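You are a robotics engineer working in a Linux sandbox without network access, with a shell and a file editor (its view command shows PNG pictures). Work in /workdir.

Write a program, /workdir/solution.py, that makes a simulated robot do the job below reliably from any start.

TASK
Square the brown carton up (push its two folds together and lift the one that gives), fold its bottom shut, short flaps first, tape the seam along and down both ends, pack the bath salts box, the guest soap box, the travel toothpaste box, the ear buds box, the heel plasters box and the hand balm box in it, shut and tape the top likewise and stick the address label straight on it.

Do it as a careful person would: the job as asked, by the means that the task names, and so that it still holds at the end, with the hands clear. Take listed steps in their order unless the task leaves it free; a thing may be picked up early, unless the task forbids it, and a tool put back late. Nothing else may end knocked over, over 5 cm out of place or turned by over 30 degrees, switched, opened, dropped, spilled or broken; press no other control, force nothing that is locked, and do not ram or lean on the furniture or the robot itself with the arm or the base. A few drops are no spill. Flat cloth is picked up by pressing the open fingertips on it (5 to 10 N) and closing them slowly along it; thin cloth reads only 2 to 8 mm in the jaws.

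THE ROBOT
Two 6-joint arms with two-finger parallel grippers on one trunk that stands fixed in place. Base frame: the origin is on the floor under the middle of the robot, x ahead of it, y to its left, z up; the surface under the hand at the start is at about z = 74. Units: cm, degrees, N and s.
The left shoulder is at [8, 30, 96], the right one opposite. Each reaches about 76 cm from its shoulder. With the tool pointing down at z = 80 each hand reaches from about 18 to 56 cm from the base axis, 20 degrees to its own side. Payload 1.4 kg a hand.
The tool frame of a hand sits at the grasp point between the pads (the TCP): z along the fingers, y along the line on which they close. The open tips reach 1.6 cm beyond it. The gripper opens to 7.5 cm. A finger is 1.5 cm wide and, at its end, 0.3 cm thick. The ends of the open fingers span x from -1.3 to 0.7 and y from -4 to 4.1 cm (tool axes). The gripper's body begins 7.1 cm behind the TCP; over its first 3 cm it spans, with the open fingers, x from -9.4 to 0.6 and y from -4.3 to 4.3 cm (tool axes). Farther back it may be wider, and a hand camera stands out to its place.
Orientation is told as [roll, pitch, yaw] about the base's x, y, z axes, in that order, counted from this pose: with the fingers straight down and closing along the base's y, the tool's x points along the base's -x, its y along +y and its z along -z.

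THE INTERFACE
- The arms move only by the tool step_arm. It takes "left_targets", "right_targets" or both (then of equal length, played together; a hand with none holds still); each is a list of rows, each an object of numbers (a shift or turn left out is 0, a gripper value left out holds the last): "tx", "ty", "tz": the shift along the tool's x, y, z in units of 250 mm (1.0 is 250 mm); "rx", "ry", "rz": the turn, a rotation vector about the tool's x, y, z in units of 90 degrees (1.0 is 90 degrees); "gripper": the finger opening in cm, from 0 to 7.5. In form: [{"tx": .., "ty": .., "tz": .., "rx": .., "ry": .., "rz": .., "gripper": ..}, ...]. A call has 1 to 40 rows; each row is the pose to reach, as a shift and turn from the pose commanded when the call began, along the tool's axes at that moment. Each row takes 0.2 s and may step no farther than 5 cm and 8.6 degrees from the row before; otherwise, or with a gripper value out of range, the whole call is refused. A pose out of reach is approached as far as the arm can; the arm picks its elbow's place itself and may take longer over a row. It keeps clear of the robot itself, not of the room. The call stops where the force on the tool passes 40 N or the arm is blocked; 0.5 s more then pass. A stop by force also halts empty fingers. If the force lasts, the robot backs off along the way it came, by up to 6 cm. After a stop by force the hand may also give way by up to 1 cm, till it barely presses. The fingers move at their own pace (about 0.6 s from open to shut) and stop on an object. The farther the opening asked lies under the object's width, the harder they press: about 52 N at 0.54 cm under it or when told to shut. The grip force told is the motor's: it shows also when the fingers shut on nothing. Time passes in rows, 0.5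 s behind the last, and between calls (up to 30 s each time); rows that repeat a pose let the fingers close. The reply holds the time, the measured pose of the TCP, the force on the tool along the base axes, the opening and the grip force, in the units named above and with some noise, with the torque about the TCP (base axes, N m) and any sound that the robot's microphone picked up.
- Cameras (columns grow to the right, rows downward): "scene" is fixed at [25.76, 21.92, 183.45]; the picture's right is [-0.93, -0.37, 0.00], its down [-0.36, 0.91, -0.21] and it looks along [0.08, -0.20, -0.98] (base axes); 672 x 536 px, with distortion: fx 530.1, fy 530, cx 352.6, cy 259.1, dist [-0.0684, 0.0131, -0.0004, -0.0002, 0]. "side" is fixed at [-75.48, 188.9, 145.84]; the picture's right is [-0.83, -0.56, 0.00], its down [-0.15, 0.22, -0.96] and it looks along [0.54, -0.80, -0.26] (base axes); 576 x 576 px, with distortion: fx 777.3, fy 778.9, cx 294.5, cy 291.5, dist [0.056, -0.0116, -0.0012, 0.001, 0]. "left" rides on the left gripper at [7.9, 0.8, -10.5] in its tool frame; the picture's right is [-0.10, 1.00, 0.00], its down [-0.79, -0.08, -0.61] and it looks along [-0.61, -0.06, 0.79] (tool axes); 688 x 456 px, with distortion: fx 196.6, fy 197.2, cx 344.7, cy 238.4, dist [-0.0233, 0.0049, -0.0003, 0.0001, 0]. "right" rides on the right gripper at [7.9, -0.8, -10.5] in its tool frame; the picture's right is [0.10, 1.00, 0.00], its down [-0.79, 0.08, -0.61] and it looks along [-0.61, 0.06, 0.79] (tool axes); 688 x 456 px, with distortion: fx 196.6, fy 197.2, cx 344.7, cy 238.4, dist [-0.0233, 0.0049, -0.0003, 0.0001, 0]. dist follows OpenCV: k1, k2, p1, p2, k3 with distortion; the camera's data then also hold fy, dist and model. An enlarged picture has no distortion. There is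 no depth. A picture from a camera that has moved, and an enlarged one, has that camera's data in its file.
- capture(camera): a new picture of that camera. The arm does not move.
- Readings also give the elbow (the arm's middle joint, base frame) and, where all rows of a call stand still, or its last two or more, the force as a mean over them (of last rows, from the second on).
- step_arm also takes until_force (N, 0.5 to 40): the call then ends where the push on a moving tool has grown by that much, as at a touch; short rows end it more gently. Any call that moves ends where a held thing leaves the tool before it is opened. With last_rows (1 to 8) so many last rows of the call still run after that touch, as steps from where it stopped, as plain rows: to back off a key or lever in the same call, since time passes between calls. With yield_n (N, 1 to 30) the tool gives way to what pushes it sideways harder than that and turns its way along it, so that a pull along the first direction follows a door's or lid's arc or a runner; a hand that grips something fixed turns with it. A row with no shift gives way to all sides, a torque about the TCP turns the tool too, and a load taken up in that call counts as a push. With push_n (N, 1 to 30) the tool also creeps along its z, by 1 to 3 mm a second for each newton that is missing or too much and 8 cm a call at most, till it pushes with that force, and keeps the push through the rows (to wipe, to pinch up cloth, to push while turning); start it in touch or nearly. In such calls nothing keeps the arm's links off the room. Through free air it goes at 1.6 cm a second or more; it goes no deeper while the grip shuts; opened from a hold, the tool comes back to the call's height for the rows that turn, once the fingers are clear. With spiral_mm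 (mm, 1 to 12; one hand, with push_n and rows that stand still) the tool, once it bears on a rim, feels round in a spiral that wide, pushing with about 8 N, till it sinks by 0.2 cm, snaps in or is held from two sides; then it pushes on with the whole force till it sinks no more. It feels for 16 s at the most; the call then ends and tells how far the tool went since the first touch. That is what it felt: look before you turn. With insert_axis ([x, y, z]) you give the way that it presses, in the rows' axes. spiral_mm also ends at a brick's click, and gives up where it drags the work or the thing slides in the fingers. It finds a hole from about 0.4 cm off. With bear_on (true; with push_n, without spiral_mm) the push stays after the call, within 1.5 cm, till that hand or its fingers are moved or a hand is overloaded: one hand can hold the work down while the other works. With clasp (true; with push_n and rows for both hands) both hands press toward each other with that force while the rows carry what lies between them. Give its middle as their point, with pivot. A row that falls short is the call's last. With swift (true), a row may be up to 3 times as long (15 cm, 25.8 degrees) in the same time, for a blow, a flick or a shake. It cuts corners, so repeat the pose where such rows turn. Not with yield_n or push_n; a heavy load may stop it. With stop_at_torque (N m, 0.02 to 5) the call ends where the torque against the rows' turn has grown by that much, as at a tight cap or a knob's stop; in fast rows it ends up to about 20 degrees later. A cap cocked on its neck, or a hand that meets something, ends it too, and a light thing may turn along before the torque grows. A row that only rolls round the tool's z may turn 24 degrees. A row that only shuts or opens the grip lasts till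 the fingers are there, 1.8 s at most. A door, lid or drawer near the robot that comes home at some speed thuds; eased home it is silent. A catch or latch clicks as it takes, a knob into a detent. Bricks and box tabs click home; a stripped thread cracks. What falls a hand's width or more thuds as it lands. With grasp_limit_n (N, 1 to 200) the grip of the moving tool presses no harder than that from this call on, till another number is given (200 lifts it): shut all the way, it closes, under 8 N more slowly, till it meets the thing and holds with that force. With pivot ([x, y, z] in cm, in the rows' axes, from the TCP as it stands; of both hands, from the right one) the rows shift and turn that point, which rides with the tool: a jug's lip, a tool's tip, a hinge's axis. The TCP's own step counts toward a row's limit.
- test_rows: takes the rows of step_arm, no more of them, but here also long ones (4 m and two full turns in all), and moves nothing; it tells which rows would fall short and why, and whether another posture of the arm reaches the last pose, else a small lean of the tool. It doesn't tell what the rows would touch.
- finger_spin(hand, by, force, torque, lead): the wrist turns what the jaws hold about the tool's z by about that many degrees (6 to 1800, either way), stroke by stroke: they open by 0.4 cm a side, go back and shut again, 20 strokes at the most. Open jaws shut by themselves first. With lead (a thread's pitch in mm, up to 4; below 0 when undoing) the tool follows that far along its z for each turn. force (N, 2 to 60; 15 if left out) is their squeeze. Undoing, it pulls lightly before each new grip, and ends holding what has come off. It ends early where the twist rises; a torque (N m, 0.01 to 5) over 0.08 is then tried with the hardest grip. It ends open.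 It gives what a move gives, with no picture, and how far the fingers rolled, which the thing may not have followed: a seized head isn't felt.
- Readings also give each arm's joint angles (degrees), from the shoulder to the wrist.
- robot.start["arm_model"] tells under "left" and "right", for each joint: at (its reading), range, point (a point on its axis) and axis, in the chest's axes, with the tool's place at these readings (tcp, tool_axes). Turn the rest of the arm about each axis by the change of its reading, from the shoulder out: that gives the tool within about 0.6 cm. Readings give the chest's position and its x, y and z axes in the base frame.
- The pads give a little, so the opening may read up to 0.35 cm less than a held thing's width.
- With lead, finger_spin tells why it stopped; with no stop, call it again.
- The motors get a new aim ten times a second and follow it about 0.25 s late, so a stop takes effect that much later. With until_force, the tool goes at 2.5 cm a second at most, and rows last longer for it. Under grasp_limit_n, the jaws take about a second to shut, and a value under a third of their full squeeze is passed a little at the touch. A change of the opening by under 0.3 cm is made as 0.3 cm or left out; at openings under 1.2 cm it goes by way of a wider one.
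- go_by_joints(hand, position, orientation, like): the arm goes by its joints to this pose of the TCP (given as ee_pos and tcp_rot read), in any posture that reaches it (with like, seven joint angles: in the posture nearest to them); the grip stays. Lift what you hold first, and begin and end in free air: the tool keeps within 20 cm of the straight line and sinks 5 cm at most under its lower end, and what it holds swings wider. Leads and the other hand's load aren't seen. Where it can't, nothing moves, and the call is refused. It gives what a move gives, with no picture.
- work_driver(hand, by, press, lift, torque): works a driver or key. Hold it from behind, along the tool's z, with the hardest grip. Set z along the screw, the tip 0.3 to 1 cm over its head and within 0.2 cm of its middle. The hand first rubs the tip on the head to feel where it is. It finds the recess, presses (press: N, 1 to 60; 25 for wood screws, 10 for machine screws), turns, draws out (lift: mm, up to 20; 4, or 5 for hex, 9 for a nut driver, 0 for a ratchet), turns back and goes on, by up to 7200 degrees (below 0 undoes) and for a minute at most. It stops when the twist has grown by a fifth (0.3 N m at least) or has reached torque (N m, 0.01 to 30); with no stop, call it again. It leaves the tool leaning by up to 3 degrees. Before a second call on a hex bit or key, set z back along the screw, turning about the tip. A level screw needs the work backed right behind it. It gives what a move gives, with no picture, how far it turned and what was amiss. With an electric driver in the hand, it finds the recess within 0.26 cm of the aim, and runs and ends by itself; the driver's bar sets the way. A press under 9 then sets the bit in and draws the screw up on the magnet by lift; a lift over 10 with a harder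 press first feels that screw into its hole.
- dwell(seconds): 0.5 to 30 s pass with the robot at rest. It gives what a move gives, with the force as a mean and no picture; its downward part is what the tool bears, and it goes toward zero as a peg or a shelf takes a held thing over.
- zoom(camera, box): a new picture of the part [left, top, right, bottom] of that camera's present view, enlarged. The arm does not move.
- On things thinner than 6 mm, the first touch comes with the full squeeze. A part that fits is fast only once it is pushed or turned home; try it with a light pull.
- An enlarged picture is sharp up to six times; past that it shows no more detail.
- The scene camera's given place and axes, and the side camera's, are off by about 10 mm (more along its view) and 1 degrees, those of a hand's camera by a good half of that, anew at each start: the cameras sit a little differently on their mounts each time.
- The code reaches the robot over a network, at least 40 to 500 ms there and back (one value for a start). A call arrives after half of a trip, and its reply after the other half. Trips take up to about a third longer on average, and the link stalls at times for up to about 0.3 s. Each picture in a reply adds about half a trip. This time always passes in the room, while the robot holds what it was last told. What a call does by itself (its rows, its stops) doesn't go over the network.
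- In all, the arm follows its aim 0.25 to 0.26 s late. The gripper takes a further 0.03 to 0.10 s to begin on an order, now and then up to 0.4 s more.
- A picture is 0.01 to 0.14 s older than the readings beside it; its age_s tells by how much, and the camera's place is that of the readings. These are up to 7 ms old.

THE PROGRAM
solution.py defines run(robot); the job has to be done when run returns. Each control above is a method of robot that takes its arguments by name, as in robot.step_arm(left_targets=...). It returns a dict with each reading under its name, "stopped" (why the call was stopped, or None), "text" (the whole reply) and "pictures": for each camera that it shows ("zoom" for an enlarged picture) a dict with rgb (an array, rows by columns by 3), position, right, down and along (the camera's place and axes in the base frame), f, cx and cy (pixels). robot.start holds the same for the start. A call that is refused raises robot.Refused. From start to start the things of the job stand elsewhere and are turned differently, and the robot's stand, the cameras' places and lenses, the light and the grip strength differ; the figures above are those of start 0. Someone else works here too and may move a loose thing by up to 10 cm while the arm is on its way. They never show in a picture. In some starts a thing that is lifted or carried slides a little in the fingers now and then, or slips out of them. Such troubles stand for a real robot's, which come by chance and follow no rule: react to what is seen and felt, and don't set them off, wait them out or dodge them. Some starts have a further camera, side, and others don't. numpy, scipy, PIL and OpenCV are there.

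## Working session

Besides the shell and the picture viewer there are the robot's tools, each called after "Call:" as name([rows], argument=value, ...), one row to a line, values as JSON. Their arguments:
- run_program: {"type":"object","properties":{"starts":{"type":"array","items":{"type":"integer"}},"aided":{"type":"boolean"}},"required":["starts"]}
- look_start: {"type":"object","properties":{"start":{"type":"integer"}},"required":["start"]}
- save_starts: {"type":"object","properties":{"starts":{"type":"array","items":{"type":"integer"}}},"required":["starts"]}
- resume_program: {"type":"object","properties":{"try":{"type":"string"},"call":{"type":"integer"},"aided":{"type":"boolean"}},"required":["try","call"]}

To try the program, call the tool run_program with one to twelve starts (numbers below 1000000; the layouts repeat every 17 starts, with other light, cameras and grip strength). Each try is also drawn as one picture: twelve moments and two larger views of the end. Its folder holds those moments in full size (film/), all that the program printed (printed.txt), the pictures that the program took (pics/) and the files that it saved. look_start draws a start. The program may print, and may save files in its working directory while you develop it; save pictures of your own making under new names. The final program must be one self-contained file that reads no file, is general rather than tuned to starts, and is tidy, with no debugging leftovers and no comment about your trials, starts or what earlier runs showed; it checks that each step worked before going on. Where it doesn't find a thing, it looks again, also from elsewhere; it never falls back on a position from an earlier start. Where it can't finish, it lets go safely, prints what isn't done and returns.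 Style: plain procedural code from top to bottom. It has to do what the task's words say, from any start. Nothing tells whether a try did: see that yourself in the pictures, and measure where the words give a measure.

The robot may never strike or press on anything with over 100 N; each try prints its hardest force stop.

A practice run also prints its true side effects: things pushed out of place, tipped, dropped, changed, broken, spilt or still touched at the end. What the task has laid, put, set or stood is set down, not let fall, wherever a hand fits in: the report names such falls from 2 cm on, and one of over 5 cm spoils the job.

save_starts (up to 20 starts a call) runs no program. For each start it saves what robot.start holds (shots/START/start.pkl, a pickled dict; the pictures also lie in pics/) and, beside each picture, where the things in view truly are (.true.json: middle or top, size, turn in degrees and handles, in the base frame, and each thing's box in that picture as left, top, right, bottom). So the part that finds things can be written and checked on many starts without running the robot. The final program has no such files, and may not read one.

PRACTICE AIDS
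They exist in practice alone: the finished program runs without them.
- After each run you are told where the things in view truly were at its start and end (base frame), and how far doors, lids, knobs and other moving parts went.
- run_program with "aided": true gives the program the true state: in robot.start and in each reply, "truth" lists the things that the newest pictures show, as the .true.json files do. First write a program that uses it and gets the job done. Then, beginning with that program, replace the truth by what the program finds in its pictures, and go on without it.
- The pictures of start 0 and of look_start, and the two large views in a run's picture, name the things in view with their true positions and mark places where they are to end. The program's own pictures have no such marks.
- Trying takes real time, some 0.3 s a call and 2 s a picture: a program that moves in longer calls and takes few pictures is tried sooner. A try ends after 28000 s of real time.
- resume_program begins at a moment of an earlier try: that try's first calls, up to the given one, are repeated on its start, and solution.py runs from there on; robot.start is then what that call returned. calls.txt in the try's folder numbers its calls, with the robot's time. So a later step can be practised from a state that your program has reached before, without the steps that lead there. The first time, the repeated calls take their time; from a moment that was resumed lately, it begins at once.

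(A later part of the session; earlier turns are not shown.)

```bash
cd /workdir && for f in runs/1[0-2][0-9]_*/log.txt; do awk -v f=${f:5:13} '/heard:.*snap/{s=$0; getline; if ($2!="cut") print f, s, "->", $0}' $f; done | cut -c1-170; echo; grep -h -A1 "snap, rip" runs/124_start105/log.txt | cut -c1-100; echo;  for f in runs/12[124]_*/log.txt; do awk -v f=${f:5:12} '/ hold /{n=1;next} n==1&&/laid roller/{printf "%s ", $0; n=0}' $f | sed 's/C \[[^]]*\] [-0-9.]*//g; s/[0-9]* laid roller//g'; echo; done | tr -s ' \n' | cut -c1-100 | paste - - | head -20
```

```text
104_start14/l   [call 1138 heard: rip, snap, rip] -> 1138 press roller [-11.7   0.1  -6.2] b=8 C [52.2, -1.2, 79.2] -28.0
104_start14/l   [call 1139 heard: snap, rip] ->   [call 1141 heard: rip]
104_start14/l   [call 1208 heard: snap, rip] -> 1210 landed roller [-10.   -0.4   0.3] b=10 C [52.2, -1.2, 79.2] -28.0
104_start14/l   [call 1346 heard: snap, rip] -> 1348 landed roller [-10.1  -0.4   0.3] b=10 C [52.2, -1.2, 79.2] -28.0
105_start14/l   [call 1139 heard: snap, rip] ->   [call 1141 heard: rip]
106_start14/l   [call 1143 heard: rip, snap, rip] -> zoom failed [670, 0, 688, -1643] -1643 is not a number from 0 to 456
106_start14/l   [call 1146 heard: snap, rip] -> zoom failed [1012, 0, 688, -3162] 1012 is not a number from 0 to 688
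107_start14/l   [call 1140 heard: snap, rip] ->   [call 1141 heard: rip]
110_start17/l   [call 878 heard: rip, snap, rip] -> 878 press roller [-11.4   0.2  -5.1] b=8 C [52.5, -1.0, 79.2] -27.0
110_start19/l   [call 406 heard: snap] -> 411 hold 3.1
110_start19/l   [call 982 heard: rip, snap, rip] -> 982 press roller [-11.6   0.4  -5.1] b=8 C [52.4, -1.2, 79.2] -30.0
110_start21/l   [call 488 heard: snap] -> 490 hold 3.0
110_start22/l   [call 908 heard: rip, snap, rip] -> 908 press roller [-11.9   0.2  -4.9] b=9 C [52.5, -1.5, 79.2] -28.0
110_start23/l   [call 875 heard: rip, snap, rip] -> 875 press roller [-11.9   0.2  -4.7] b=9 C [52.3, -0.9, 79.2] -27.0
110_start23/l   [call 890 heard: rip, rip, snap, rip] -> 890 down roller [11.9  0.3 -6. ] b=56 C [52.3, -0.9, 79.2] -27.0
110_start24/l   [call 362 heard: snap] -> 364 hold 3.1
110_start25/l   [call 834 heard: rip, snap, rip] -> 834 press roller [-11.7   0.1  -4.8] b=8 C [52.5, -1.2, 79.2] -27.0
110_start26/l   [call 901 heard: rip, snap, rip] -> 901 press roller [-11.6   0.2  -5. ] b=8 C [52.5, -1.2, 79.2] -27.0
110_start27/l   [call 358 heard: snap] -> 360 hold 4.0
110_start28/l   [call 894 heard: rip, rip, snap, rip] -> 894 press roller [-11.5   0.2  -5. ] b=8 C [52.6, -1.4, 79.2] -27.0
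110_start31/l   [call 467 heard: snap] -> 469 hold 3.2
113_start18/l   [call 1011 heard: rip, snap, rip] -> 1011 press roller [-11.7   0.2  -4.9] b=8 C [52.4, -1.4, 79.2] -28.0
113_start29/l   [call 903 heard: rip, snap, rip] -> 903 press roller [-12.2   0.1  -4.7] b=9 C [52.5, -1.2, 79.2] -27.0
113_start30/l   [call 842 heard: rip, snap, rip] -> 842 press roller [-11.6   0.1  -5. ] b=8 C [52.4, -0.8, 79.2] -27.0
113_start32/l   [call 933 heard: rip, snap, rip] -> 933 press roller [-11.7   0.2  -5. ] b=8 C [52.5, -1.4, 79.2] -27.0
113_start34/l   [call 896 heard: rip, snap, rip] -> 896 press roller [-11.5   0.2  -4.9] b=8 C [52.6, -0.9, 79.2] -28.0
113_start37/l   [call 801 heard: rip, snap, rip] -> 801 press roller [-11.6   0.   -4.8] b=8 C [52.4, -1.1, 79.2] -27.0
113_start38/l   [call 926 heard: rip, snap, rip] -> 926 press roller [-11.7   0.3  -5. ] b=8 C [51.9, -1.4, 79.2] -29.0
113_start41/l   [call 829 heard: rip, snap, rip] -> 829 press roller [-11.7   0.2  -4.9] b=8 C [52.7, -1.6, 79.2] -28.0
113_start44/l   [call 390 heard: snap, rip] -> 390 laid roller [-6.7  0.  -0. ] b=12 C [44.2, -14.5, 86.6] -26.0 10
113_start44/l   [call 993 heard: rip, snap, rip] -> 993 press roller [-12.2   0.1  -4.8] b=9 C [50.0, -1.4, 79.2] -28.0
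113_start44/l   [call 1010 heard: rip, snap, rip] -> 1010 laid roller [11.7  0.3 -6. ] b=56 C [50.0, -1.4, 79.2] -28.0 7
117_start35/l   [call 949 heard: rip, snap, rip] -> 949 press roller [-11.5   0.   -4.8] b=8 C [52.4, -1.1, 79.2] -27.0
117_start45/l   [call 886 heard: rip, snap, rip] -> 886 press roller [-11.6   0.1  -4.8] b=8 C [52.5, -1.5, 79.2] -28.0
117_start50/l   [call 1003 heard: rip, snap, rip] -> 1003 press roller [-11.7   0.2  -4.8] b=8 C [51.0, -6.2, 79.2] -32.0
117_start54/l   [call 803 heard: rip, snap, rip] -> 803 press roller [-11.6  -0.   -4.9] b=9 C [52.4, -1.8, 79.2] -26.0
117_start55/l   [call 495 heard: snap] -> 495 laid roller [-0.7  0.3 -0.6] b=11 C [44.4, -14.3, 86.6] -26.0 12
117_start56/l   [call 906 heard: rip, snap, rip] -> 906 press roller [-12.    0.3  -5. ] b=9 C [52.4, -1.5, 79.2] -28.0
117_start58/l   [call 838 heard: rip, snap, rip] -> 838 press roller [-11.6   0.2  -5. ] b=8 C [52.4, -1.4, 79.2] -27.0
117_start61/l   [call 844 heard: rip, snap, rip] -> 844 press roller [-11.8   0.2  -4.9] b=8 C [50.9, -0.8, 79.2] -28.0
117_start65/l   [call 960 heard: rip, snap, rip] -> 960 press roller [-11.6   0.1  -4.9] b=8 C [51.8, -1.9, 79.2] -29.0
121_start68/l   [call 919 heard: rip, snap, rip] -> 919 press roller [-11.6   0.2  -5.1] b=8 C [52.6, -1.3, 79.2] -27.0
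121_start70/l   [call 997 heard: rip, snap, rip] -> 997 press roller [-11.5   0.3  -4.9] b=8 C [52.5, -1.0, 79.2] -28.0
121_start72/l   [call 851 heard: rip, snap, rip] -> 851 press roller [-11.9   0.2  -4.9] b=9 C [52.1, -1.4, 79.2] -29.0
121_start74/l   [call 916 heard: rip, snap, rip] -> 916 press roller [-11.6   0.   -5. ] b=8 C [52.2, -1.3, 79.2] -29.0
121_start78/l   [call 834 heard: rip, snap, rip] -> 834 press roller [-11.9   0.2  -4.7] b=9 C [51.1, -0.7, 79.2] -28.0
121_start80/l   [call 830 heard: rip, snap, rip] -> 830 press roller [-11.4  -0.1  -5. ] b=8 C [52.5, -1.2, 79.2] -28.0
121_start81/l   [call 865 heard: rip, snap, rip] -> 865 press roller [-11.5   0.1  -4.8] b=8 C [52.3, -1.2, 79.2] -27.0
121_start82/l   [call 870 heard: rip, snap, rip] -> 870 press roller [-11.5   0.1  -5.1] b=8 C [52.4, -1.3, 79.2] -29.0
121_start83/l   [call 900 heard: rip, snap, rip] -> 900 press roller [-11.7  -0.   -4.8] b=9 C [52.6, -1.2, 79.2] -27.0
121_start90/l   [call 1114 heard: snap] -> 1114 laid roller [ 1.1  5.9 -5.6] b=10 C [49.2, -18.0, 79.2] -68.0 10
121_start94/l   [call 821 heard: rip, snap, rip] -> 821 press roller [-11.7   0.2  -5.1] b=8 C [52.7, -0.8, 79.2] -27.0
122_start103/   [call 902 heard: rip, snap, rip] -> 902 press roller [-11.8   0.2  -4.9] b=8 C [52.0, -1.5, 79.2] -30.0
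122_start104/   [call 970 heard: rip, snap, rip] -> 970 press roller [-11.7   0.2  -5. ] b=8 C [52.5, -1.2, 79.2] -28.0
122_start104/   [call 987 heard: rip, snap, rip] -> 987 laid roller [11.8  0.2 -6. ] b=57 C [52.5, -1.2, 79.2] -28.0 7
122_start109/   [call 829 heard: rip, snap, rip] -> 829 press roller [-11.8   0.1  -4.7] b=9 C [52.6, -1.9, 79.2] -28.0
122_start110/   [call 862 heard: rip, snap, rip] -> 862 press roller [-11.6   0.1  -5.1] b=8 C [52.4, -0.9, 79.2] -27.0
122_start110/   [call 879 heard: rip, snap, rip] -> 879 laid roller [12.1  0.1 -6.3] b=56 C [52.4, -0.9, 79.2] -27.0 7
122_start113/   [call 823 heard: rip, snap, rip] -> 823 press roller [-11.8   0.   -4.8] b=9 C [52.4, -1.4, 79.2] -28.0
122_start114/   [call 844 heard: rip, snap, rip] -> 844 press roller [-12.    0.   -4.9] b=9 C [52.6, -1.4, 79.2] -27.0
122_start115/   [call 866 heard: rip, snap, rip] -> 866 press roller [-11.6   0.1  -4.9] b=8 C [52.5, -1.3, 79.2] -27.0
122_start116/   [call 872 heard: rip, snap, rip] -> 872 press roller [-11.5  -0.1  -4.9] b=8 C [52.5, -1.0, 79.2] -27.0
122_start118/   [call 803 heard: rip, snap, rip] -> 803 press roller [-11.5   0.3  -5. ] b=8 C [50.9, -6.4, 79.2] -32.0
124_start105/   [call 849 heard: rip, snap, rip] -> 849 press roller [-11.7   0.5  -5.6] b=8 C [52.1, -1.6, 79.2] -27.0
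124_start105/   [call 866 heard: rip, snap, rip] -> 866 laid roller [11.9  0.5 -6.4] b=56 C [52.1, -1.6, 79.2] -27.0 9
124_start106/   [call 399 heard: snap] -> 400 press roller [-9.6  0.7 -7. ] b=5 C [44.6, -14.6, 86.6] -25.0
124_start107/   [call 858 heard: rip, snap, rip] -> 858 press roller [-11.9   0.   -4.9] b=9 C [52.5, -1.1, 79.2] -28.0
124_start118/   [call 835 heard: rip, snap, rip] -> 835 press roller [-11.5   0.3  -4.9] b=8 C [50.9, -6.7, 79.2] -32.0
124_start119/   [call 1032 heard: rip, snap, rip] -> 1032 press roller [-11.6   0.4  -5.1] b=8 C [52.3, -1.3, 79.2] -28.0
124_start120/   [call 858 heard: rip, snap, rip] -> 858 press roller [-11.5   0.2  -4.8] b=8 C [52.3, -1.2, 79.2] -28.0
124_start121/   [call 938 heard: rip, snap, rip] -> 938 press roller [-11.9   0.1  -4.9] b=9 C [52.5, -1.1, 79.2] -28.0
124_start125/   [call 905 heard: rip, snap, rip] -> 905 press roller [-11.6   0.1  -4.8] b=8 C [52.6, -1.1, 79.2] -27.0
124_start126/   [call 793 heard: rip, snap, rip] -> 793 press roller [-11.6   0.3  -4.8] b=8 C [52.8, -1.6, 79.2] -26.0
124_start127/   [call 877 heard: rip, snap, rip] -> 877 press roller [-11.7   0.1  -4.9] b=8 C [52.5, -1.0, 79.2] -28.0
124_start127/   [call 894 heard: rip, snap, rip] -> 894 laid roller [11.8  0.5 -6.2] b=56 C [52.5, -1.0, 79.2] -28.0 7
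124_start130/   [call 872 heard: rip, snap, rip] -> 872 press roller [-11.4   0.   -5. ] b=8 C [52.6, -1.7, 79.2] -28.0
124_start131/   [call 918 heard: rip, snap, rip] -> 918 press roller [-11.6   0.4  -5.2] b=9 C [52.1, -1.5, 79.2] -26.0
124_start131/   [call 935 heard: rip, snap, rip] -> 935 laid roller [12.   0.6 -6.1] b=56 C [52.1, -1.5, 79.2] -26.0 9
125_start106/   [call 408 heard: snap] -> 412 laid roller [ 15.8   9.7 -11.5] b=18 C [51.4, 42.0, 104.0] -67.0 12
128_start106/   [call 414 heard: snap, rip] -> 414 laid roller [12.2  0.1 -4.7] b=58 C [45.8, -14.5, 86.6] -26.0 7

  [call 849 heard: rip, snap, rip]
849 press roller [-11.7   0.5  -5.6] b=8 C [52.1, -1.6, 79.2] -27.0
--
  [call 866 heard: rip, snap, rip]
866 laid roller [11.9  0.5 -6.4] b=56 C [52.1, -1.6, 79.2] -27.0 9

 [11.5 0.4 -3.7] b=59 9 [12.3 0.1 -4.2] b=58 7 	 [12.6 -0.4 -4.3] b=57 7 [12.1 0.2 -4.3] b=58 7 
 [12.1 -0.2 -3.7] b=57 7 [12.1 0.1 -4.1] b=58 7 	 [12.2 -0.1 -3.9] b=58 7 [12.2 0.2 -4.3] b=58 7 
 [11.8 0.3 -4.2] b=58 7 	 [11.9 0.2 -4.1] b=58 7 [11.8 0.5 -4.4] b=58 7 
 [12.1 -0.1 -3.9] b=58 7 [12.3 -0.1 -4.2] b=58 7 	 [11.7 0.2 -3.7] b=59 9 [12.2 0.1 -4.1] b=58 7 
 [12.2 -0.1 -4.2] b=58 7 [12.1 0.1 -4.4] b=58 7 	 [12.2 -0.1 -4.1] b=58 7 [12.1 0.2 -4.4] b=58 7 
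 [12. -0.1 -3.8] b=58 7 [-0.1 10.9 -5.5] b=54 11 	 [12.3 -0.3 -3.9] b=57 7 [12.2 -0. -4.1] b=58 7 
 [12. 0. -4.1] b=58 7 [11.9 0.4 -4.4] b=59 7 	 [11.6 0.2 -3.9] b=58 7 [11.9 0.3 -4.3] b=58 7 
 [12.2 -0.2 -3.9] b=58 7 	 [12.5 -0.4 -3.8] b=57 7 
 [11.9 0.2 -4. ] b=58 7 [11.9 0.4 -4.1] b=59 7 	 [11.9 0.4 -4.3] b=58 7 [12.1 0.2 -4.7] b=58 7 
 [11.9 0.2 -4.2] b=58 7 [11.8 0.5 -4.4] b=58 7 	 [12. -0.1 -3.9] b=58 7 [12.1 0.2 -4.2] b=58 7 
 [12. -0. -3.8] b=58 7 [12.1 0.2 -4.2] b=58 7 	 [12.2 -0.2 -4.1] b=57 7 [12.2 0. -4.3] b=58 7 
 [11.7 0. -3.7] b=59 9 [12.2 0.1 -4.2] b=58 7 	 [12.1 -0.1 -3.9] b=57 7 [12. 0.5 -4.7] b=58 9 
 [12. -0.1 -3.7] b=58 7 [12. 0.1 -4.1] b=58 7 	 [12.3 -0.1 -4. ] b=58 7 [12.3 0.1 -4.4] b=58 7 
 [12.1 -0.1 -3.8] b=57 7 [11.9 0.4 -4.1] b=58 7 	 [12. 0. -4.] b=58 7 [12. 0.3 -4.2] b=58 7 
 [11.6 0.3 -3.9] b=58 7 [11.7 0.4 -4.3] b=58 7 	 [12.2 -0.2 -4. ] b=57 7 [12.2 0. -4.2] b=58 7 
 [11.9 0.1 -3.7] b=58 7 [11.8 0.6 -4.1] b=59 7 	 [12. 0.1 -4.3] b=58 7 [11.9 0.5 -4.5] b=58 7 
 [12.1 0. -4.3] b=58 7 [12.2 -0. -4.5] b=58 7 	 [12.1 0.1 -4. ] b=58 7 [12. 0.6 -4.5] b=58 9 
```

```bash
cd /workdir && ls && cat src/ORDER && wc -l src/*.py && ls runs | tail -5
```

```text
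build.py
exp
final.py
log.txt
old
pics
runs
shots
solution.py
src
start0
tmp
tools
kin motion shapes plan see find fold square turn tape pack label job
   320 src/dev.py
   423 src/find.py
   299 src/fold.py
   151 src/job.py
   172 src/kin.py
    76 src/label.py
   220 src/motion.py
   350 src/pack.py
   189 src/plan.py
   332 src/see.py
   159 src/shapes.py
   161 src/square.py
   279 src/tape.py
   183 src/turn.py
  3314 total
124_start131
125_start106
126_start106
127_start106
128_start106
```

```bash
cd /workdir && cat src/tape.py
```

```text
# ---------------------------------------------------------------- the tape gun

# The gun's frame: x from the handle to the roll, y to the blade's side, z up as it lies.
ROLLER, ROLL, ROLLER_RADIUS = vec(14.17, -5.05, 0), vec(3.6, 0.9, 0), 1.2
GUN_WEIGHT, GUN_CENTRE = 4.3, vec(3, -0.5, 0)
GUN_BALLS = np.array([(*(ROLL + 3.4 * toward(a) + z * Z), 2.0) for a in range(0, 360, 40) for z in (-1, 1)]
                     + [(x, -1.7, -0.6, 1.6) for x in (-14, -11.5, -9, -6.5, -4)]
                     + [(*(ROLLER + z * Z), ROLLER_RADIUS) for z in (-1.6, 0, 1.6)] + [(11.5, -3.2, -2, 1.2), (9.5, -2.2, -2, 1.6)])
# The wrist can take the gun as it is found only one way round, and can tape with it only the other way round.
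GUN_GRIPS = [(vec(-6, -1.7, -0.6), aim(0, lean, roll))
             for lean, roll in ((20, 0), (10, 180), (10, 0), (-5, 180), (-20, 180), (35, 0), (30, 180))]
PLAIN_GRIP, TAPING_GRIP = GUN_GRIPS[:2]
END_WALL, TAIL = LONG + ROLLER_RADIUS, 6.3
# The roller's places along the seam and below the top, and the gun's tilts.
FIRST_WALL = ((-END_WALL - 1.5, 6.0, 10), (-END_WALL, -1, 10))
LAST_WALL = ((9.5, 0, 30), (END_WALL + 1, -1, 58), (END_WALL, TAIL, 55), (END_WALL, TAIL, 35))


def at_gun(pose, grip):
    """How much room the right hand has to take the gun with a grip."""
    return min(margin("right", backed_off(compose(pose, grip), by), hand_balls(5.5), room("gun")[1:]) for by in (0, 6))


def handiest_grip(pose):
    return first_good(GUN_GRIPS, lambda grip: min(slack("right", backed_off(compose(pose, grip), by)) for by in (0, 6)), 5)


def take_gun(grip):
    """Take the gun by its handle and raise it a little."""
    for name in [name for name in SLOTS if name in S.pose and name not in S.packed]:
        if clearance(moved(hand_balls(5.5), compose(S.pose["gun"], grip)), S.blocks[name]) < 0.2:
            move_aside(name)
    fingers(right=5.5)
    go("right", backed_off(compose(S.pose["gun"], grip), 6))
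    stayed("gun")
    pose = compose(S.pose["gun"], grip)
    move(right=[backed_off(pose, 3), pose], step=1.0, hold=1)
    fingers(5, right=0)
    require(abs(gap("right") - 2.2) < 0.5, "the fingers missed the gun's handle")
    S.home = S.home or S.pose["gun"]
    take_up("right", "gun", grip, GUN_BALLS)
    S.load["right"] = GUN_WEIGHT, point_of(invert(grip), GUN_CENTRE)
    lift(2.5 * Z, "right", step=1.0)


def lay_gun(target):
    pose = compose(target, S.grip["right"])
    go("right", shifted(pose, 2.5 * Z))
    move(right=[pose], step=0.6)
    S.load.clear()
    move(right=[pose], hold=1)
    let_go("right", target, 5.5)
    move(right=[backed_off(pose, 6)])


def turn_gun():
    """Lay the gun down aside, turned so that it can be taken either way round."""
    def judge(pose):
        balls = moved(GUN_BALLS, pose)
        to_edges = (balls[:, 0] - balls[:, 3]).min() - S.near_edge + 4, 69 + balls[:, 1].min()
        return min(clearance(balls, room("gun")[1:] + work_area()), *to_edges, *(at_gun(pose, grip) for grip in grips))

    relocate("gun")
    take_gun(handiest_grip(S.pose["gun"]))
    grips = PLAIN_GRIP, TAPING_GRIP, S.grip["right"], handiest_grip(S.home)
    places = [(vec(x, y, THINGS["gun"].height), turn(Z, yaw))
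              for x, y, yaw in zip(*grid(range(34, 56, 3), range(-58, -41, 3), range(35, 86, 10)))]
    target = first_good(sorted(places, key=lambda pose: norm(pose[0] - (42, -54, 77))), judge, 2.0)
    dbg('gun to', target[0], heading_of(target[1][:, 0]))
    lay_gun(target)
    stand_by("right")
    relocate("gun")


def fetch_gun(grip):
    relocate("gun")
    if at_gun(S.pose["gun"], grip) < 0.3:
        turn_gun()
    take_gun(grip)


def return_gun():
    fetch_gun(handiest_grip(S.home))
    lay_gun(S.home)
    stand_by("right")
    relocate("gun")
    require(norm(S.pose["gun"][0] - S.home[0]) < 3 and angle_between(S.pose["gun"][1], S.home[1]) < 15, "the gun is not back")


def gun_axes(travel, tilt):
    """The gun upright over its roller, its handle tilted ahead by an angle."""
    c, s = cos_sin(tilt)
    return axes_of(-s * travel - c * Z, s * Z - c * travel, np.cross(Z, travel))


def roller_spot(along, down):
    """The roller's middle when it lies at a distance along the seam and below its place on top of the carton."""
    return S.pose["carton"][0] + along * seam_direction() + (HIGH + WALL / 2 + ROLLER_RADIUS - down) * Z


def rolling(along, down, tilt, push=np.zeros(3)):
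    """The right hand's pose with the gun's roller at a place on the seam, where it exerts a force."""
    grip = S.grip.get("right", TAPING_GRIP)
    return placed(roller_spot(along, down), gun_axes(seam_direction(), tilt) @ grip[1], point_of(invert(grip), ROLLER), push)


def hand_with_gun():
    return np.vstack([hand_balls(2.2), moved(GUN_BALLS, invert(TAPING_GRIP))])


def straddle():
    """The left hand's pose with a fingertip on each long flap."""
    R = aim(heading_of(-seam_direction()), 50)
    return roller_spot(6, ROLLER_RADIUS - 0.5) - R @ TIP_BALL, R


def plan_hold():
    """The margin and the pose of the left hand as it presses on the carton's top while the gun works on the last wall."""
    rival = np.vstack([body_balls("right", rolling(*stage), hand_with_gun()) for stage in LAST_WALL])
    heading, lean, along = grid(range(-130, -50, 10), (36, 46, 56), (-4, 0, 4))
    R = aim(heading, lean)
    poses = roller_spot(along[:, None], ROLLER_RADIUS - 0.5) + 5 * np.cross(seam_direction(), Z) - R @ TIP_BALL, R
    margins = np.minimum(margin("left", poses, hand_balls(0, 1.0), room(*CARTON_PARTS), rival),
                         slack("left", shifted(poses, 4 * Z)) / 6 + 1)
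    return margins.max(), pick(poses, margins.argmax())


def seam_spot(end):
    """Where the carton can stand for its long flaps to be folded and taped."""
    def taping():
        least = min(margin("right", rolling(*stage), hand_with_gun(), room(*CARTON_PARTS)) for stage in FIRST_WALL + LAST_WALL)
        return min(least + 0.3, plan_hold()[0])

    def judge(pose):
        return min(supposing(pose, lambda: min(plan_long_breaks(end)[-1], carton_margin([pose]))),
                   supposing(pose, taping, {(face, end): 90.0 for face in LONG_FACES}))

    return first_good([spot_pose(spot, end) for spot in SEAM_SPOTS], judge)


def gaps_to_seam(end):
    """How far the far and the near long flap's edges are from the seam, seen from above."""
    return FLAP * (1 - cos_sin(angles_of(faces_for_hands(LONG_FACES).values(), end))[1])


def shut_enough(end):
    return gaps_to_seam(end).sum() < 6.0


def hold_flaps_down(end):
    """Press both long flaps shut with the left hand, a finger on each, near their free edges."""
    far, near = gaps_to_seam(end)
    pose, across = straddle(), outward(faces_for_hands(LONG_FACES)["left"])
    aside = (far - near) / 2 * across
    fingers(left=7.5)
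    go("left", shifted(pose, 7 * Z + aside))
    move([with_tip(shifted(pose, 3.5 * Z + aside), -4 * Z), with_tip(shifted(pose, 1.5 * Z), -8 * Z)], step=0.7)
    fingers(3, left=4.5)
    move([with_tip(pose, -20 * Z)], step=0.7)
    dbg(fl('held'), falls_short("left") @ across, falls_short("left")[2])
    require(abs(falls_short("left") @ across) < 1.8 and falls_short("left")[2] > -1.2, "the long flaps do not shut")
    note_flaps(LONG_FACES, end, 90.0)


def lay_tape(way, *stages):
    """Roll through some stages, pushing one way, and harder from then on if no tape is heard to come off the roll."""
    move(right=[rolling(*stage, S.push * way) for stage in stages], step=0.55)
    dbg(gt('laid'), S.push)
    if "rip" not in S.sounds:
        S.push = min(S.push + 2, 12)


def start_strip():
    """Roll tape up the first end wall and over its edge.

    The roller must be rising when it takes hold, or the strip tears off again."""
    go("right", rolling(*FIRST_WALL[0]))
    for S.push in (7, 9, 11):
        ahead = S.push * seam_direction()
        move(right=[rolling(-END_WALL - 0.8, 5.0, 10), rolling(-END_WALL - 0.6, 7.0, 10)], step=0.6)
        move(right=[rolling(-END_WALL, 6.6, 10), rolling(-END_WALL, 5.4, 10, ahead), rolling(-END_WALL, 3.9, 10, ahead)], step=0.6)
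        dbg(gt('press'))
        if S.sounds[-1:] == ["rip"]:
            break
    require("rip" in S.sounds, "the tape does not take hold")
    move(right=[rolling(-END_WALL, 2.2, 10, ahead), rolling(-END_WALL, 2.2, 10)], step=0.6)
    S.push += 1
    for landing in (-9.5, -8.7, -7.5):
        move(right=[rolling(-END_WALL - 0.5, -1.5, 10), rolling(landing, -1.5, 10)], step=0.6)
        dbg(gt('above'))
        landing += np.clip(falls_short("right") @ seam_direction(), 0, 2.5)
        move(right=[rolling(landing, -1.5, 10), rolling(landing, 0, 10)], step=0.6)
        dbg(gt('landed'))
        lay_tape(-Z, (landing, 0, 10), (landing + 2.5, 0, 10))
        if falls_short("right") @ seam_direction() < 2.4:
            return


def roll_along_seam():
    """The left hand gives way to the roller, and then holds the carton down beside the seam."""
    lay_tape(-Z, (1, 0, 10))
    move([straddle(), shifted(straddle(), 7 * Z + 4 * seam_direction())], step=1.2)
    stand_by("left")
    fingers(left=0)
    lay_tape(-Z, (9.5, 0, 30))
    least, holding = plan_hold()
    dbg('hold', least)
    go("left", shifted(holding, 3 * Z))
    move([holding, with_tip(holding, -21 * Z), with_tip(holding, 4 * seam_direction() - 21 * Z)], step=0.8)


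def end_strip():
    """Roll the tape down the last wall and tilt the blade into it till it is heard to part."""
    back = -seam_direction()
    over_the_edge = (9.5, 0, 30), (10, -1, 35), (END_WALL + 1, -1, 58), (END_WALL + 1, 2.4, 58), (END_WALL, 2.4, 58)
    move(right=[rolling(*stage) for stage in over_the_edge], step=0.7)
    S.push -= 1
    lay_tape(back, (END_WALL, 2.4, 58), (END_WALL, 2.4, 58), (END_WALL, 4.6, 57))
    lay_tape(back, (END_WALL, TAIL, 55), (END_WALL, TAIL, 55))
    for tilts in ((48, 41, 34, 27), (21,), (15,)):
        move(right=[rolling(END_WALL, TAIL, tilt, 6 * back) for tilt in np.repeat(tilts, 2)], step=0.5)
        dbg(gt('cut'))
        if "snap" in S.sounds:
            break
    move(right=[rolling(END_WALL + 1, TAIL, 27), rolling(END_WALL + 4, 5, 27), rolling(END_WALL + 2, -8, 20)], step=1.0)
    move([aimed("left")[:2], shifted(aimed("left")[:2], 4 * Z)])


def tape_share(view, points):
    """At which share of some points on the strip's line a view shows the tape: redder than the carton beside it, or glossy."""
    spots = points[:, None] + np.array([-4.2, -1.2, 1.2, 4.2])[:, None] * np.cross(Z, seam_direction())
    colours = np.log(sample(cv2.blur(view.rgb, (5, 5)), project(view.lens, view_pose(view), spots)[0]))
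    steps = colours[:, 1:3] - colours[:, ::3]
    brighter, redder = steps.mean(-1).min(1), (steps @ (1, -1, 0)).min(1)
    dbg('brighter', brighter[::3] * 10, 'redder', redder[::3] * 10)
    return np.mean((brighter > 0.08) | (redder > 0.03))


def seam_is_taped():
    points = roller_spot(np.linspace(-10, 10, 15)[:, None], ROLLER_RADIUS)
    return all(tape_share(view, points) > 0.85 for view in shoot("scene", surroundings("carton")))


def end_is_taped(hand):
    """Look at the end wall on a hand's side."""
    points = roller_spot(SIDE[hand] * LONG, ROLLER_RADIUS + np.linspace(1.0, 3.4, 7)[:, None])
    around = np.vstack([points + side * np.cross(Z, seam_direction()) for side in (-4.5, 4.5)])
    go(hand, viewpoint(hand, around[::3], SIDE[hand] * seam_direction()))
    rest()
    views = shoot(hand, np.vstack([around - 3 * Z, around + 2 * Z]))
    dbg(keep('end' + hand, views))
    stand_by(hand)
    return all(tape_share(view, points) > 0.8 for view in views)


def tape_seam(end):
    look_at_flaps(LONG_FACES, end)
    fetch_gun(TAPING_GRIP)
    go("right", rolling(-3, -10, 20))
    look_in_hand("right", 0.8)
    require(norm(S.grip["right"][0] - TAPING_GRIP[0]) < 1.3, "the gun has slid in the fingers")
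    track()
    try:
        hold_flaps_down(end)
        start_strip()
        roll_along_seam()
        end_strip()
    except Trouble:
        suppose(S.seen)
        raise
    stand_by("left")
    lay_gun(S.former["gun"])
    stand_by("right")
    note_flaps(SHORT_FACES + LONG_FACES, end, 90.0)
    track()
    require(seam_is_taped(), "the tape does not cover the seam")
    require(all(map(end_is_taped, HANDS)), "the tape does not run down both ends")
```

```bash
cd /workdir && tail -40 runs/128_start106/log.txt | cut -c1-220; cat src/motion.py
```

```text
374 TRACK true [49.6 -7.6 86.6] hd -26 up [-0.  0. -1.] th 87 fb=50 ft=2 lb=90 rb=93 | prior (0.1,-0.3,-0.0) hd -0.2 sh -0 lb+6 rb+4 | seen (0.1,-0.3,-0.0) hd -0.2 sh 0 lb+6 rb+4 0.89
376 SEEN gun -0.2,-0.2,-2 moved 0.1
380 SEEN gun -0.1,-0.3,0 moved 0.1
387 in hand fit [82.5 60.3 82.5 60.3]
387 INHAND gun prior [ 0.  -0.1  0.4] seen [-0.1 -0.4  0.3] turned 0.4
389 TRACK true [49.6 -7.6 86.6] hd -26 up [-0. -0. -1.] th 87 bb=34 fb=50 lb=90 rb=93 | prior (0.1,-0.3,-0.0) hd -0.1 sh 0 lb+6 rb+4 | seen (0.1,-0.3,-0.0) hd -0.1 sh 0 lb+6 rb+4 0.88
395 held th=87.4 bb=90 fb=90 lb=90 rb=93 [45.7, -14.8, 86.6] -26.0 90 0.1 0.7
  [call 398 heard: rip]
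398 press roller [-11.6   0.4  -6.2] b=8 C [45.7, -14.7, 86.6] -26.0
  [call 399 heard: rip]
400 above roller [-8.9 -0.1  0.2] b=9 C [45.7, -14.7, 86.6] -26.0
401 landed roller [-9.7 -0.6  0.1] b=11 C [45.7, -14.7, 86.6] -26.0
  [call 402 heard: rip]
402 laid roller [-8.9 -0.6 -0.1] b=13 C [45.8, -14.6, 86.6] -26.0 8
  [call 403 heard: rip, rip]
403 laid roller [-1.2 -0.5 -0.1] b=14 C [45.8, -14.6, 86.6] -26.0 8
  [call 408 heard: rip, rip, rip, rip, rip]
408 laid roller [ 8.5 -0.2 -0.1] b=32 C [45.8, -14.6, 86.6] -26.0 8
408 hold 3.0
  [call 414 heard: snap, rip]
414 laid roller [12.2  0.1 -4.7] b=58 C [45.8, -14.5, 86.6] -26.0 7
  [call 415 heard: rip]
415 laid roller [12.2  0.  -6.3] b=56 C [45.8, -14.5, 86.6] -26.0 7
  [call 416 heard: snap]
416 cut roller [12.5 -0.9 -5.9] b=28 C [46.0, -14.1, 86.6] -26.0
430 TRACK true [49.5 -7.9 86.6] hd -26 up [-0.  0. -1.] th 87 fb=90 ft=1 lb=91 rb=93 | prior (0.3,0.0,-0.0) hd -0.2 sh 0 rb-3 | seen (0.1,-0.3,-0.0) hd -0.1 sh -0 rb-3 0.69
431 brighter [-2.7 -3.  -2.9 -2.5 -2.8] redder [2.  2.1 2.  2.  2. ]
435 brighter [-0.3 -2.4 -3. ] redder [-0.1  2.1  2.2]
== checkpoint end at call 435 t=1093.1


# ---------------------------------------------------------------- moving the arms

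class State:
    """What the program knows: the robot, its last readings and what has been measured."""


S = State()


class Trouble(Exception):
    """A step did not work."""


def require(condition, complaint):
    if not condition:
        raise Trouble(complaint)


def begin(robot):
    S.robot = robot
    S.now = robot.start
    S.flaw = {hand: np.zeros(18) for hand in HANDS}
    S.sent = {hand: read_pose(hand) for hand in HANDS}
    S.lead = {hand: np.zeros(6) for hand in HANDS}
    S.unsure, S.packed, S.awkward = set(), set(), set()
    S.goal, S.load, S.held, S.grip, S.carried, S.pose, S.blocks, S.flaps = ({} for _ in range(8))
    S.shear, S.sounds, S.home, S.seen, S.on_the_way = 2.0, [], None, None, None


def other(hand):
    return HANDS[hand == "left"]


def read_pose(hand):
    return np.array(S.now[hand + "_ee_pos"], float), rpy(*S.now[hand + "_tcp_rot"])


def sag(q):
    """How far the arm's weight bends the joints beyond their readings."""
    upper, fore, last = np.radians(np.moveaxis(np.cumsum(q[..., 1:4], -1), -1, 0))
    swing = np.radians(q[..., 4])
    return vec(0, 0.49 * np.sin(upper) + 0.37 * np.sin(fore - 0.24), 0, 0.64 * np.sin(last), 0.47 * np.cos(last) * np.sin(swing), 0)


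def true_base(hand, flaw):
    """A flaw holds six joint offsets, the camera mount's shift and turn, and the arm base's; the base's told place
    makes up for most of what the offsets would shift a hand that points down."""
    return arm_base(hand) + flaw[12:15] + 0.43 * (flaw[2] + flaw[3]) * X, from_rotvec(np.radians(flaw[15:18] - 0.9 * Y))


def pose_at(hand, q, flaw=None):
    """Where the tool truly is at these joint readings."""
    flaw = S.flaw[hand] if flaw is None else flaw
    (p, R), (base, tilt) = forward(hand, q + sag(q) + flaw[:6]), true_base(hand, flaw)
    return base + (p - arm_base(hand)) @ tilt.T, tilt @ R


def joints_at(hand, pose):
    """The joint readings that put the tool truly at this pose."""
    base, tilt = true_base(hand, S.flaw[hand])
    q = inverse(hand, arm_base(hand) + (pose[0] - base) @ tilt, tilt.T @ pose[1]) - S.flaw[hand][:6]
    return q - sag(q)


def wrench(push, lever):
    return np.r_[push, np.cross(lever, push) / 100]


def placed(point, R, offset, push=np.zeros(3)):
    """The pose that puts a point riding with the tool at a place, where it exerts a force."""
    return point - R @ offset, R, wrench(push, R @ offset)


def joints_to_send(hand, pose):
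    """The joint angles to ask for a true pose; its third part, if any, is a force and torque to exert there."""
    q = joints_at(hand, pose)
    effort = pose[2] if len(pose) > 2 else np.zeros(6)
    if hand in S.load:
        weight, centre = S.load[hand]
        effort = effort + wrench(weight * Z, pose[1] @ centre)
    return q + np.degrees(jacobian(hand, q) @ effort / JOINT_STIFFNESS)


def joint_slack(q):
    """Degrees left before the nearest joint's end; below zero where a pose is out of reach."""
    return np.minimum(q - JOINT_LOW, JOINT_HIGH - q).min(-1)


def slack(hand, pose):
    return joint_slack(joints_at(hand, pose))


def where(hand):
    return pose_at(hand, inverse(hand, *read_pose(hand)))


def aimed(hand):
    return S.goal.get(hand) or pose_at(hand, inverse(hand, *S.sent[hand]))


def falls_short(hand):
    return aimed(hand)[0] - where(hand)[0]


def gap(hand):
    return S.now[hand + "_finger_gap"]


def between(a, b, t):
    """The pose a fraction t of the way from pose a to pose b."""
    push = sum(share * pose[2] for share, pose in ((1 - t, a), (t, b)) if len(pose) > 2)
    return a[0] + t * (b[0] - a[0]), a[1] @ from_rotvec(t * rotvec(a[1].T @ b[1])), push + np.zeros(6)


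def rows_between(pairs, step, swing):
    """How many rows it takes to get from the first to the second pose of all these pairs."""
    count = max(max(norm(b[0] - a[0]) / step, angle_between(a[1], b[1]) / swing) for a, b in pairs)
    return max(1, math.ceil(count - 1e-6))


def as_row(origin, pose):
    shift = origin[1].T @ (pose[0] - origin[0]) / 25.0
    spin = rotvec(origin[1].T @ pose[1]) / (math.pi / 2)
    return dict(zip(("tx", "ty", "tz", "rx", "ry", "rz"), map(float, (*shift, *spin))))


def move(left=None, right=None, step=2.0, swing=6.0, grip=None, hold=0, **options):
    """Lead the hands through lists of true poses.

    Each joint's aim runs ahead by what its friction would hold it back."""
    paths = {hand: path for hand, path in (("left", left), ("right", right)) if path}
    require(paths and all(slack(hand, pose) > -4 for hand, path in paths.items() for pose in path), "a place is out of reach")
    last = {hand: aimed(hand) for hand in paths}
    joints = {hand: joints_to_send(hand, last[hand]) for hand in paths}
    rows = []
    for k in range(max(len(path) for path in paths.values())):
        goal = {hand: path[min(k, len(path) - 1)] for hand, path in paths.items()}
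        count = rows_between([(forward(h, joints[h]), forward(h, joints_to_send(h, goal[h]))) for h in paths], step, swing)
        for i in range(count):
            rows.append({})
            for hand in paths:
                q = joints_to_send(hand, between(last[hand], goal[hand], (i + 1) / count))
                S.lead[hand] = np.clip(S.lead[hand] + 2 * (q - joints[hand]), -JOINT_LAG, JOINT_LAG)
                joints[hand], rows[-1][hand] = q, forward(hand, q + S.lead[hand])
        last = goal
    S.goal.update(last)
    play(rows + rows[-1:] * hold, grip, **options)


def play(rows, grip=None, **options):
    """Send rows of poses, as the motors read them, in as few calls as they allow."""
    hands, queue, S.sounds = list(rows[0]), [], []
    for before, row in zip([S.sent] + rows, rows):
        count = rows_between([(before[hand], row[hand]) for hand in hands], 4.8, 8.3)
        queue += [{hand: between(before[hand], row[hand], (i + 1) / count)[:2] for hand in hands} for i in range(count)]
    while queue:
        part = list(itertools.takewhile(lambda row: all(angle_between(S.sent[h][1], row[h][1]) < 150 for h in hands), queue[:40]))
        queue = queue[len(part):]
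        call = {hand + "_targets": [as_row(S.sent[hand], row[hand]) for row in part] for hand in hands}
        for hand, opening in (grip or {}).items():
            call[hand + "_targets"][0]["gripper"] = float(opening)
        S.now = S.robot.step_arm(**call, **options)
        S.sounds += re.findall(r"\w+", S.now.get("heard") or "")
        misses = [float(cm) + float(degrees) / 4 for cm, degrees in re.findall(r"short by ([\d.]+) cm and ([\d.]+) deg", S.now["text"])]
        if misses:
            S.unsure.update(hands)
        if S.now["stopped"] or max(misses, default=0) > 2.5:
            for hand in hands:
                way = [S.sent[hand]] + [row[hand] for row in part]
                S.sent[hand] = read_pose(hand) if "the measured one" in S.now["text"] else nearest_on(way, read_pose(hand))
                S.goal.pop(hand, None)
                S.unsure.add(hand)
            raise Trouble("a move was stopped")
        S.sent.update(part[-1])


def reset_aim(hand):
    """After a stop it is not known just where the motors aim; in free air, tell them anew."""
    p, R = S.sent[hand]
    angles = Rotation.from_matrix(R @ TOOL_DOWN).as_euler("xyz", degrees=True)
    try:
        S.now = S.robot.go_by_joints(hand=hand, position=list(map(float, p)), orientation=list(map(float, angles)))
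        S.unsure.discard(hand)
    except S.robot.Refused:
        pass


def nearest_on(path, pose):
    """The pose on a path that lies nearest to the given one."""
    options = [between(a, b, t)[:2] for a, b in zip(path, path[1:]) for t in np.linspace(0, 1, 11)]
    return min(options, key=lambda o: norm(o[0] - pose[0]) + 0.1 * angle_between(o[1], pose[1]))


def fingers(rows=4, **openings):
    """Open or shut the fingers; their jolt at a touch can stop the call, and then they are told once more."""
    options = {key: openings.pop(key) for key in list(openings) if key not in HANDS}
    try:
        play([{hand: S.sent[hand] for hand in openings}] * rows, openings, **options)
    except Trouble:
        play([{hand: S.sent[hand] for hand in openings}] * rows, openings, **options)


def rest(seconds=0.5):
    S.now = S.robot.dwell(seconds=seconds)


def settle(tolerance=0.15, **goals):
    """Make up for what the soft joints fall short of these poses, in free air."""
    for _ in range(3):
        paths = {}
        for hand, goal in goals.items():
            p, R = where(hand)
            if norm(goal[0] - p) > tolerance or angle_between(goal[1], R) > 6 * tolerance:
                sent = aimed(hand)
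                paths[hand] = [(sent[0] + 0.7 * (goal[0] - p), from_rotvec(0.7 * rotvec(goal[1] @ R.T)) @ sent[1])]
        if not paths:
            return
        move(**paths)
```

```bash
cd /workdir && for d in runs/124_*; do echo "$d: $(grep -E 'heard|laid roller|cut roller|press roller' $d/log.txt | awk '/heard/{h=$0; sub(/.*heard: /,"",h); gsub(/[\], ]/,"",h); gsub(/rip/,"r",h); gsub(/snap/,"S",h); gsub(/thud/,"T",h); next} /press/{print "| P" h, $0; h=""} /laid|cut/{print h, $0; h=""}' | sed -E 's/[0-9]+ (press|laid|cut) roller \[ *([-0-9.]+) +[-0-9.]+ +([-0-9.]+) *\].*/\2,\3/' | awk '{ if ($1=="|" || $NF ~ /^1[12]/) printf "%s; ", $0}')"; done | cut -c1-330
```

```text
runs/124_start105: | Pr -11.5,-4.8; rr 12.1,-3.9; r 12.1,-5.5; S 12.3,-5.5; | PrSr -11.7,-5.6; rr 12.,-4.7; rSr 11.9,-6.4; S 12.3,-5.8; 
runs/124_start106: | P -11.6,-6.3; | Pr -10.2,-6.7; | PS -9.6,-7.; 
runs/124_start107: | Pr -12.,-5.; rr 12.,-3.7; r 12.,-5.3; S 12.3,-5.1; | PrSr -11.9,-4.9; rr 12.,-4.1; r 12.,-5.7; S 12.3,-5.7; 
runs/124_start118: | Pr -11.5,-5.; rr 12.3,-4.; r 12.2,-5.6; S 12.5,-5.2; | PrSr -11.5,-4.9; rr 12.3,-4.4; r 12.3,-6.; S 12.8,-5.9; 
runs/124_start119: | Pr -11.5,-5.; rr 12.1,-3.8; r 12.2,-5.6; S 12.5,-5.3; | PrSr -11.6,-5.1; rr 11.9,-4.1; r 11.9,-5.8; S 12.4,-5.9; 
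runs/124_start120: | Pr -11.5,-5.; rr 12.,-4.; r 12.,-5.7; S 12.3,-5.6; | PrSr -11.5,-4.8; rr 12.,-4.2; r 12.,-6.; SrS 12.3,-5.9; 
runs/124_start121: | Pr -11.9,-4.8; r 11.6,-3.9; r 11.6,-5.6; S 11.9,-5.6; | PrSr -11.9,-4.9; r 11.7,-4.3; r 11.7,-5.9; SrS 12.,-5.7; 
runs/124_start125: | Pr -11.5,-5.2; rr 12.2,-4.; r 12.2,-5.6; S 12.6,-5.3; | PrSr -11.6,-4.8; rr 12.2,-4.2; r 12.1,-5.9; SrSrSrSr 12.5,-5.8; 
runs/124_start126: | Pr -11.5,-5.; rr 11.9,-3.7; r 11.9,-5.5; S 12.1,-5.6; | PrSr -11.6,-4.8; r 11.8,-4.1; r 11.8,-6.; S 12.2,-5.8; 
runs/124_start127: | Pr -11.6,-4.6; r 12.,-4.3; r 12.,-6.; S 12.3,-5.7; | PrSr -11.7,-4.9; r 11.9,-4.5; rSr 11.8,-6.2; S 12.1,-5.7; 
runs/124_start130: | Pr -11.5,-4.9; rr 12.1,-4.3; r 12.1,-5.7; S 12.4,-5.7; | PrSr -11.4,-5.; rr 12.2,-4.5; r 12.2,-6.2; SrSrSrS 12.5,-5.9; 
runs/124_start131: | Pr -11.5,-4.8; rr 12.1,-4.; r 12.,-5.6; S 12.3,-5.5; | PrSr -11.6,-5.2; rr 12.,-4.5; rSr 12.,-6.1; S 12.3,-5.8; 
```

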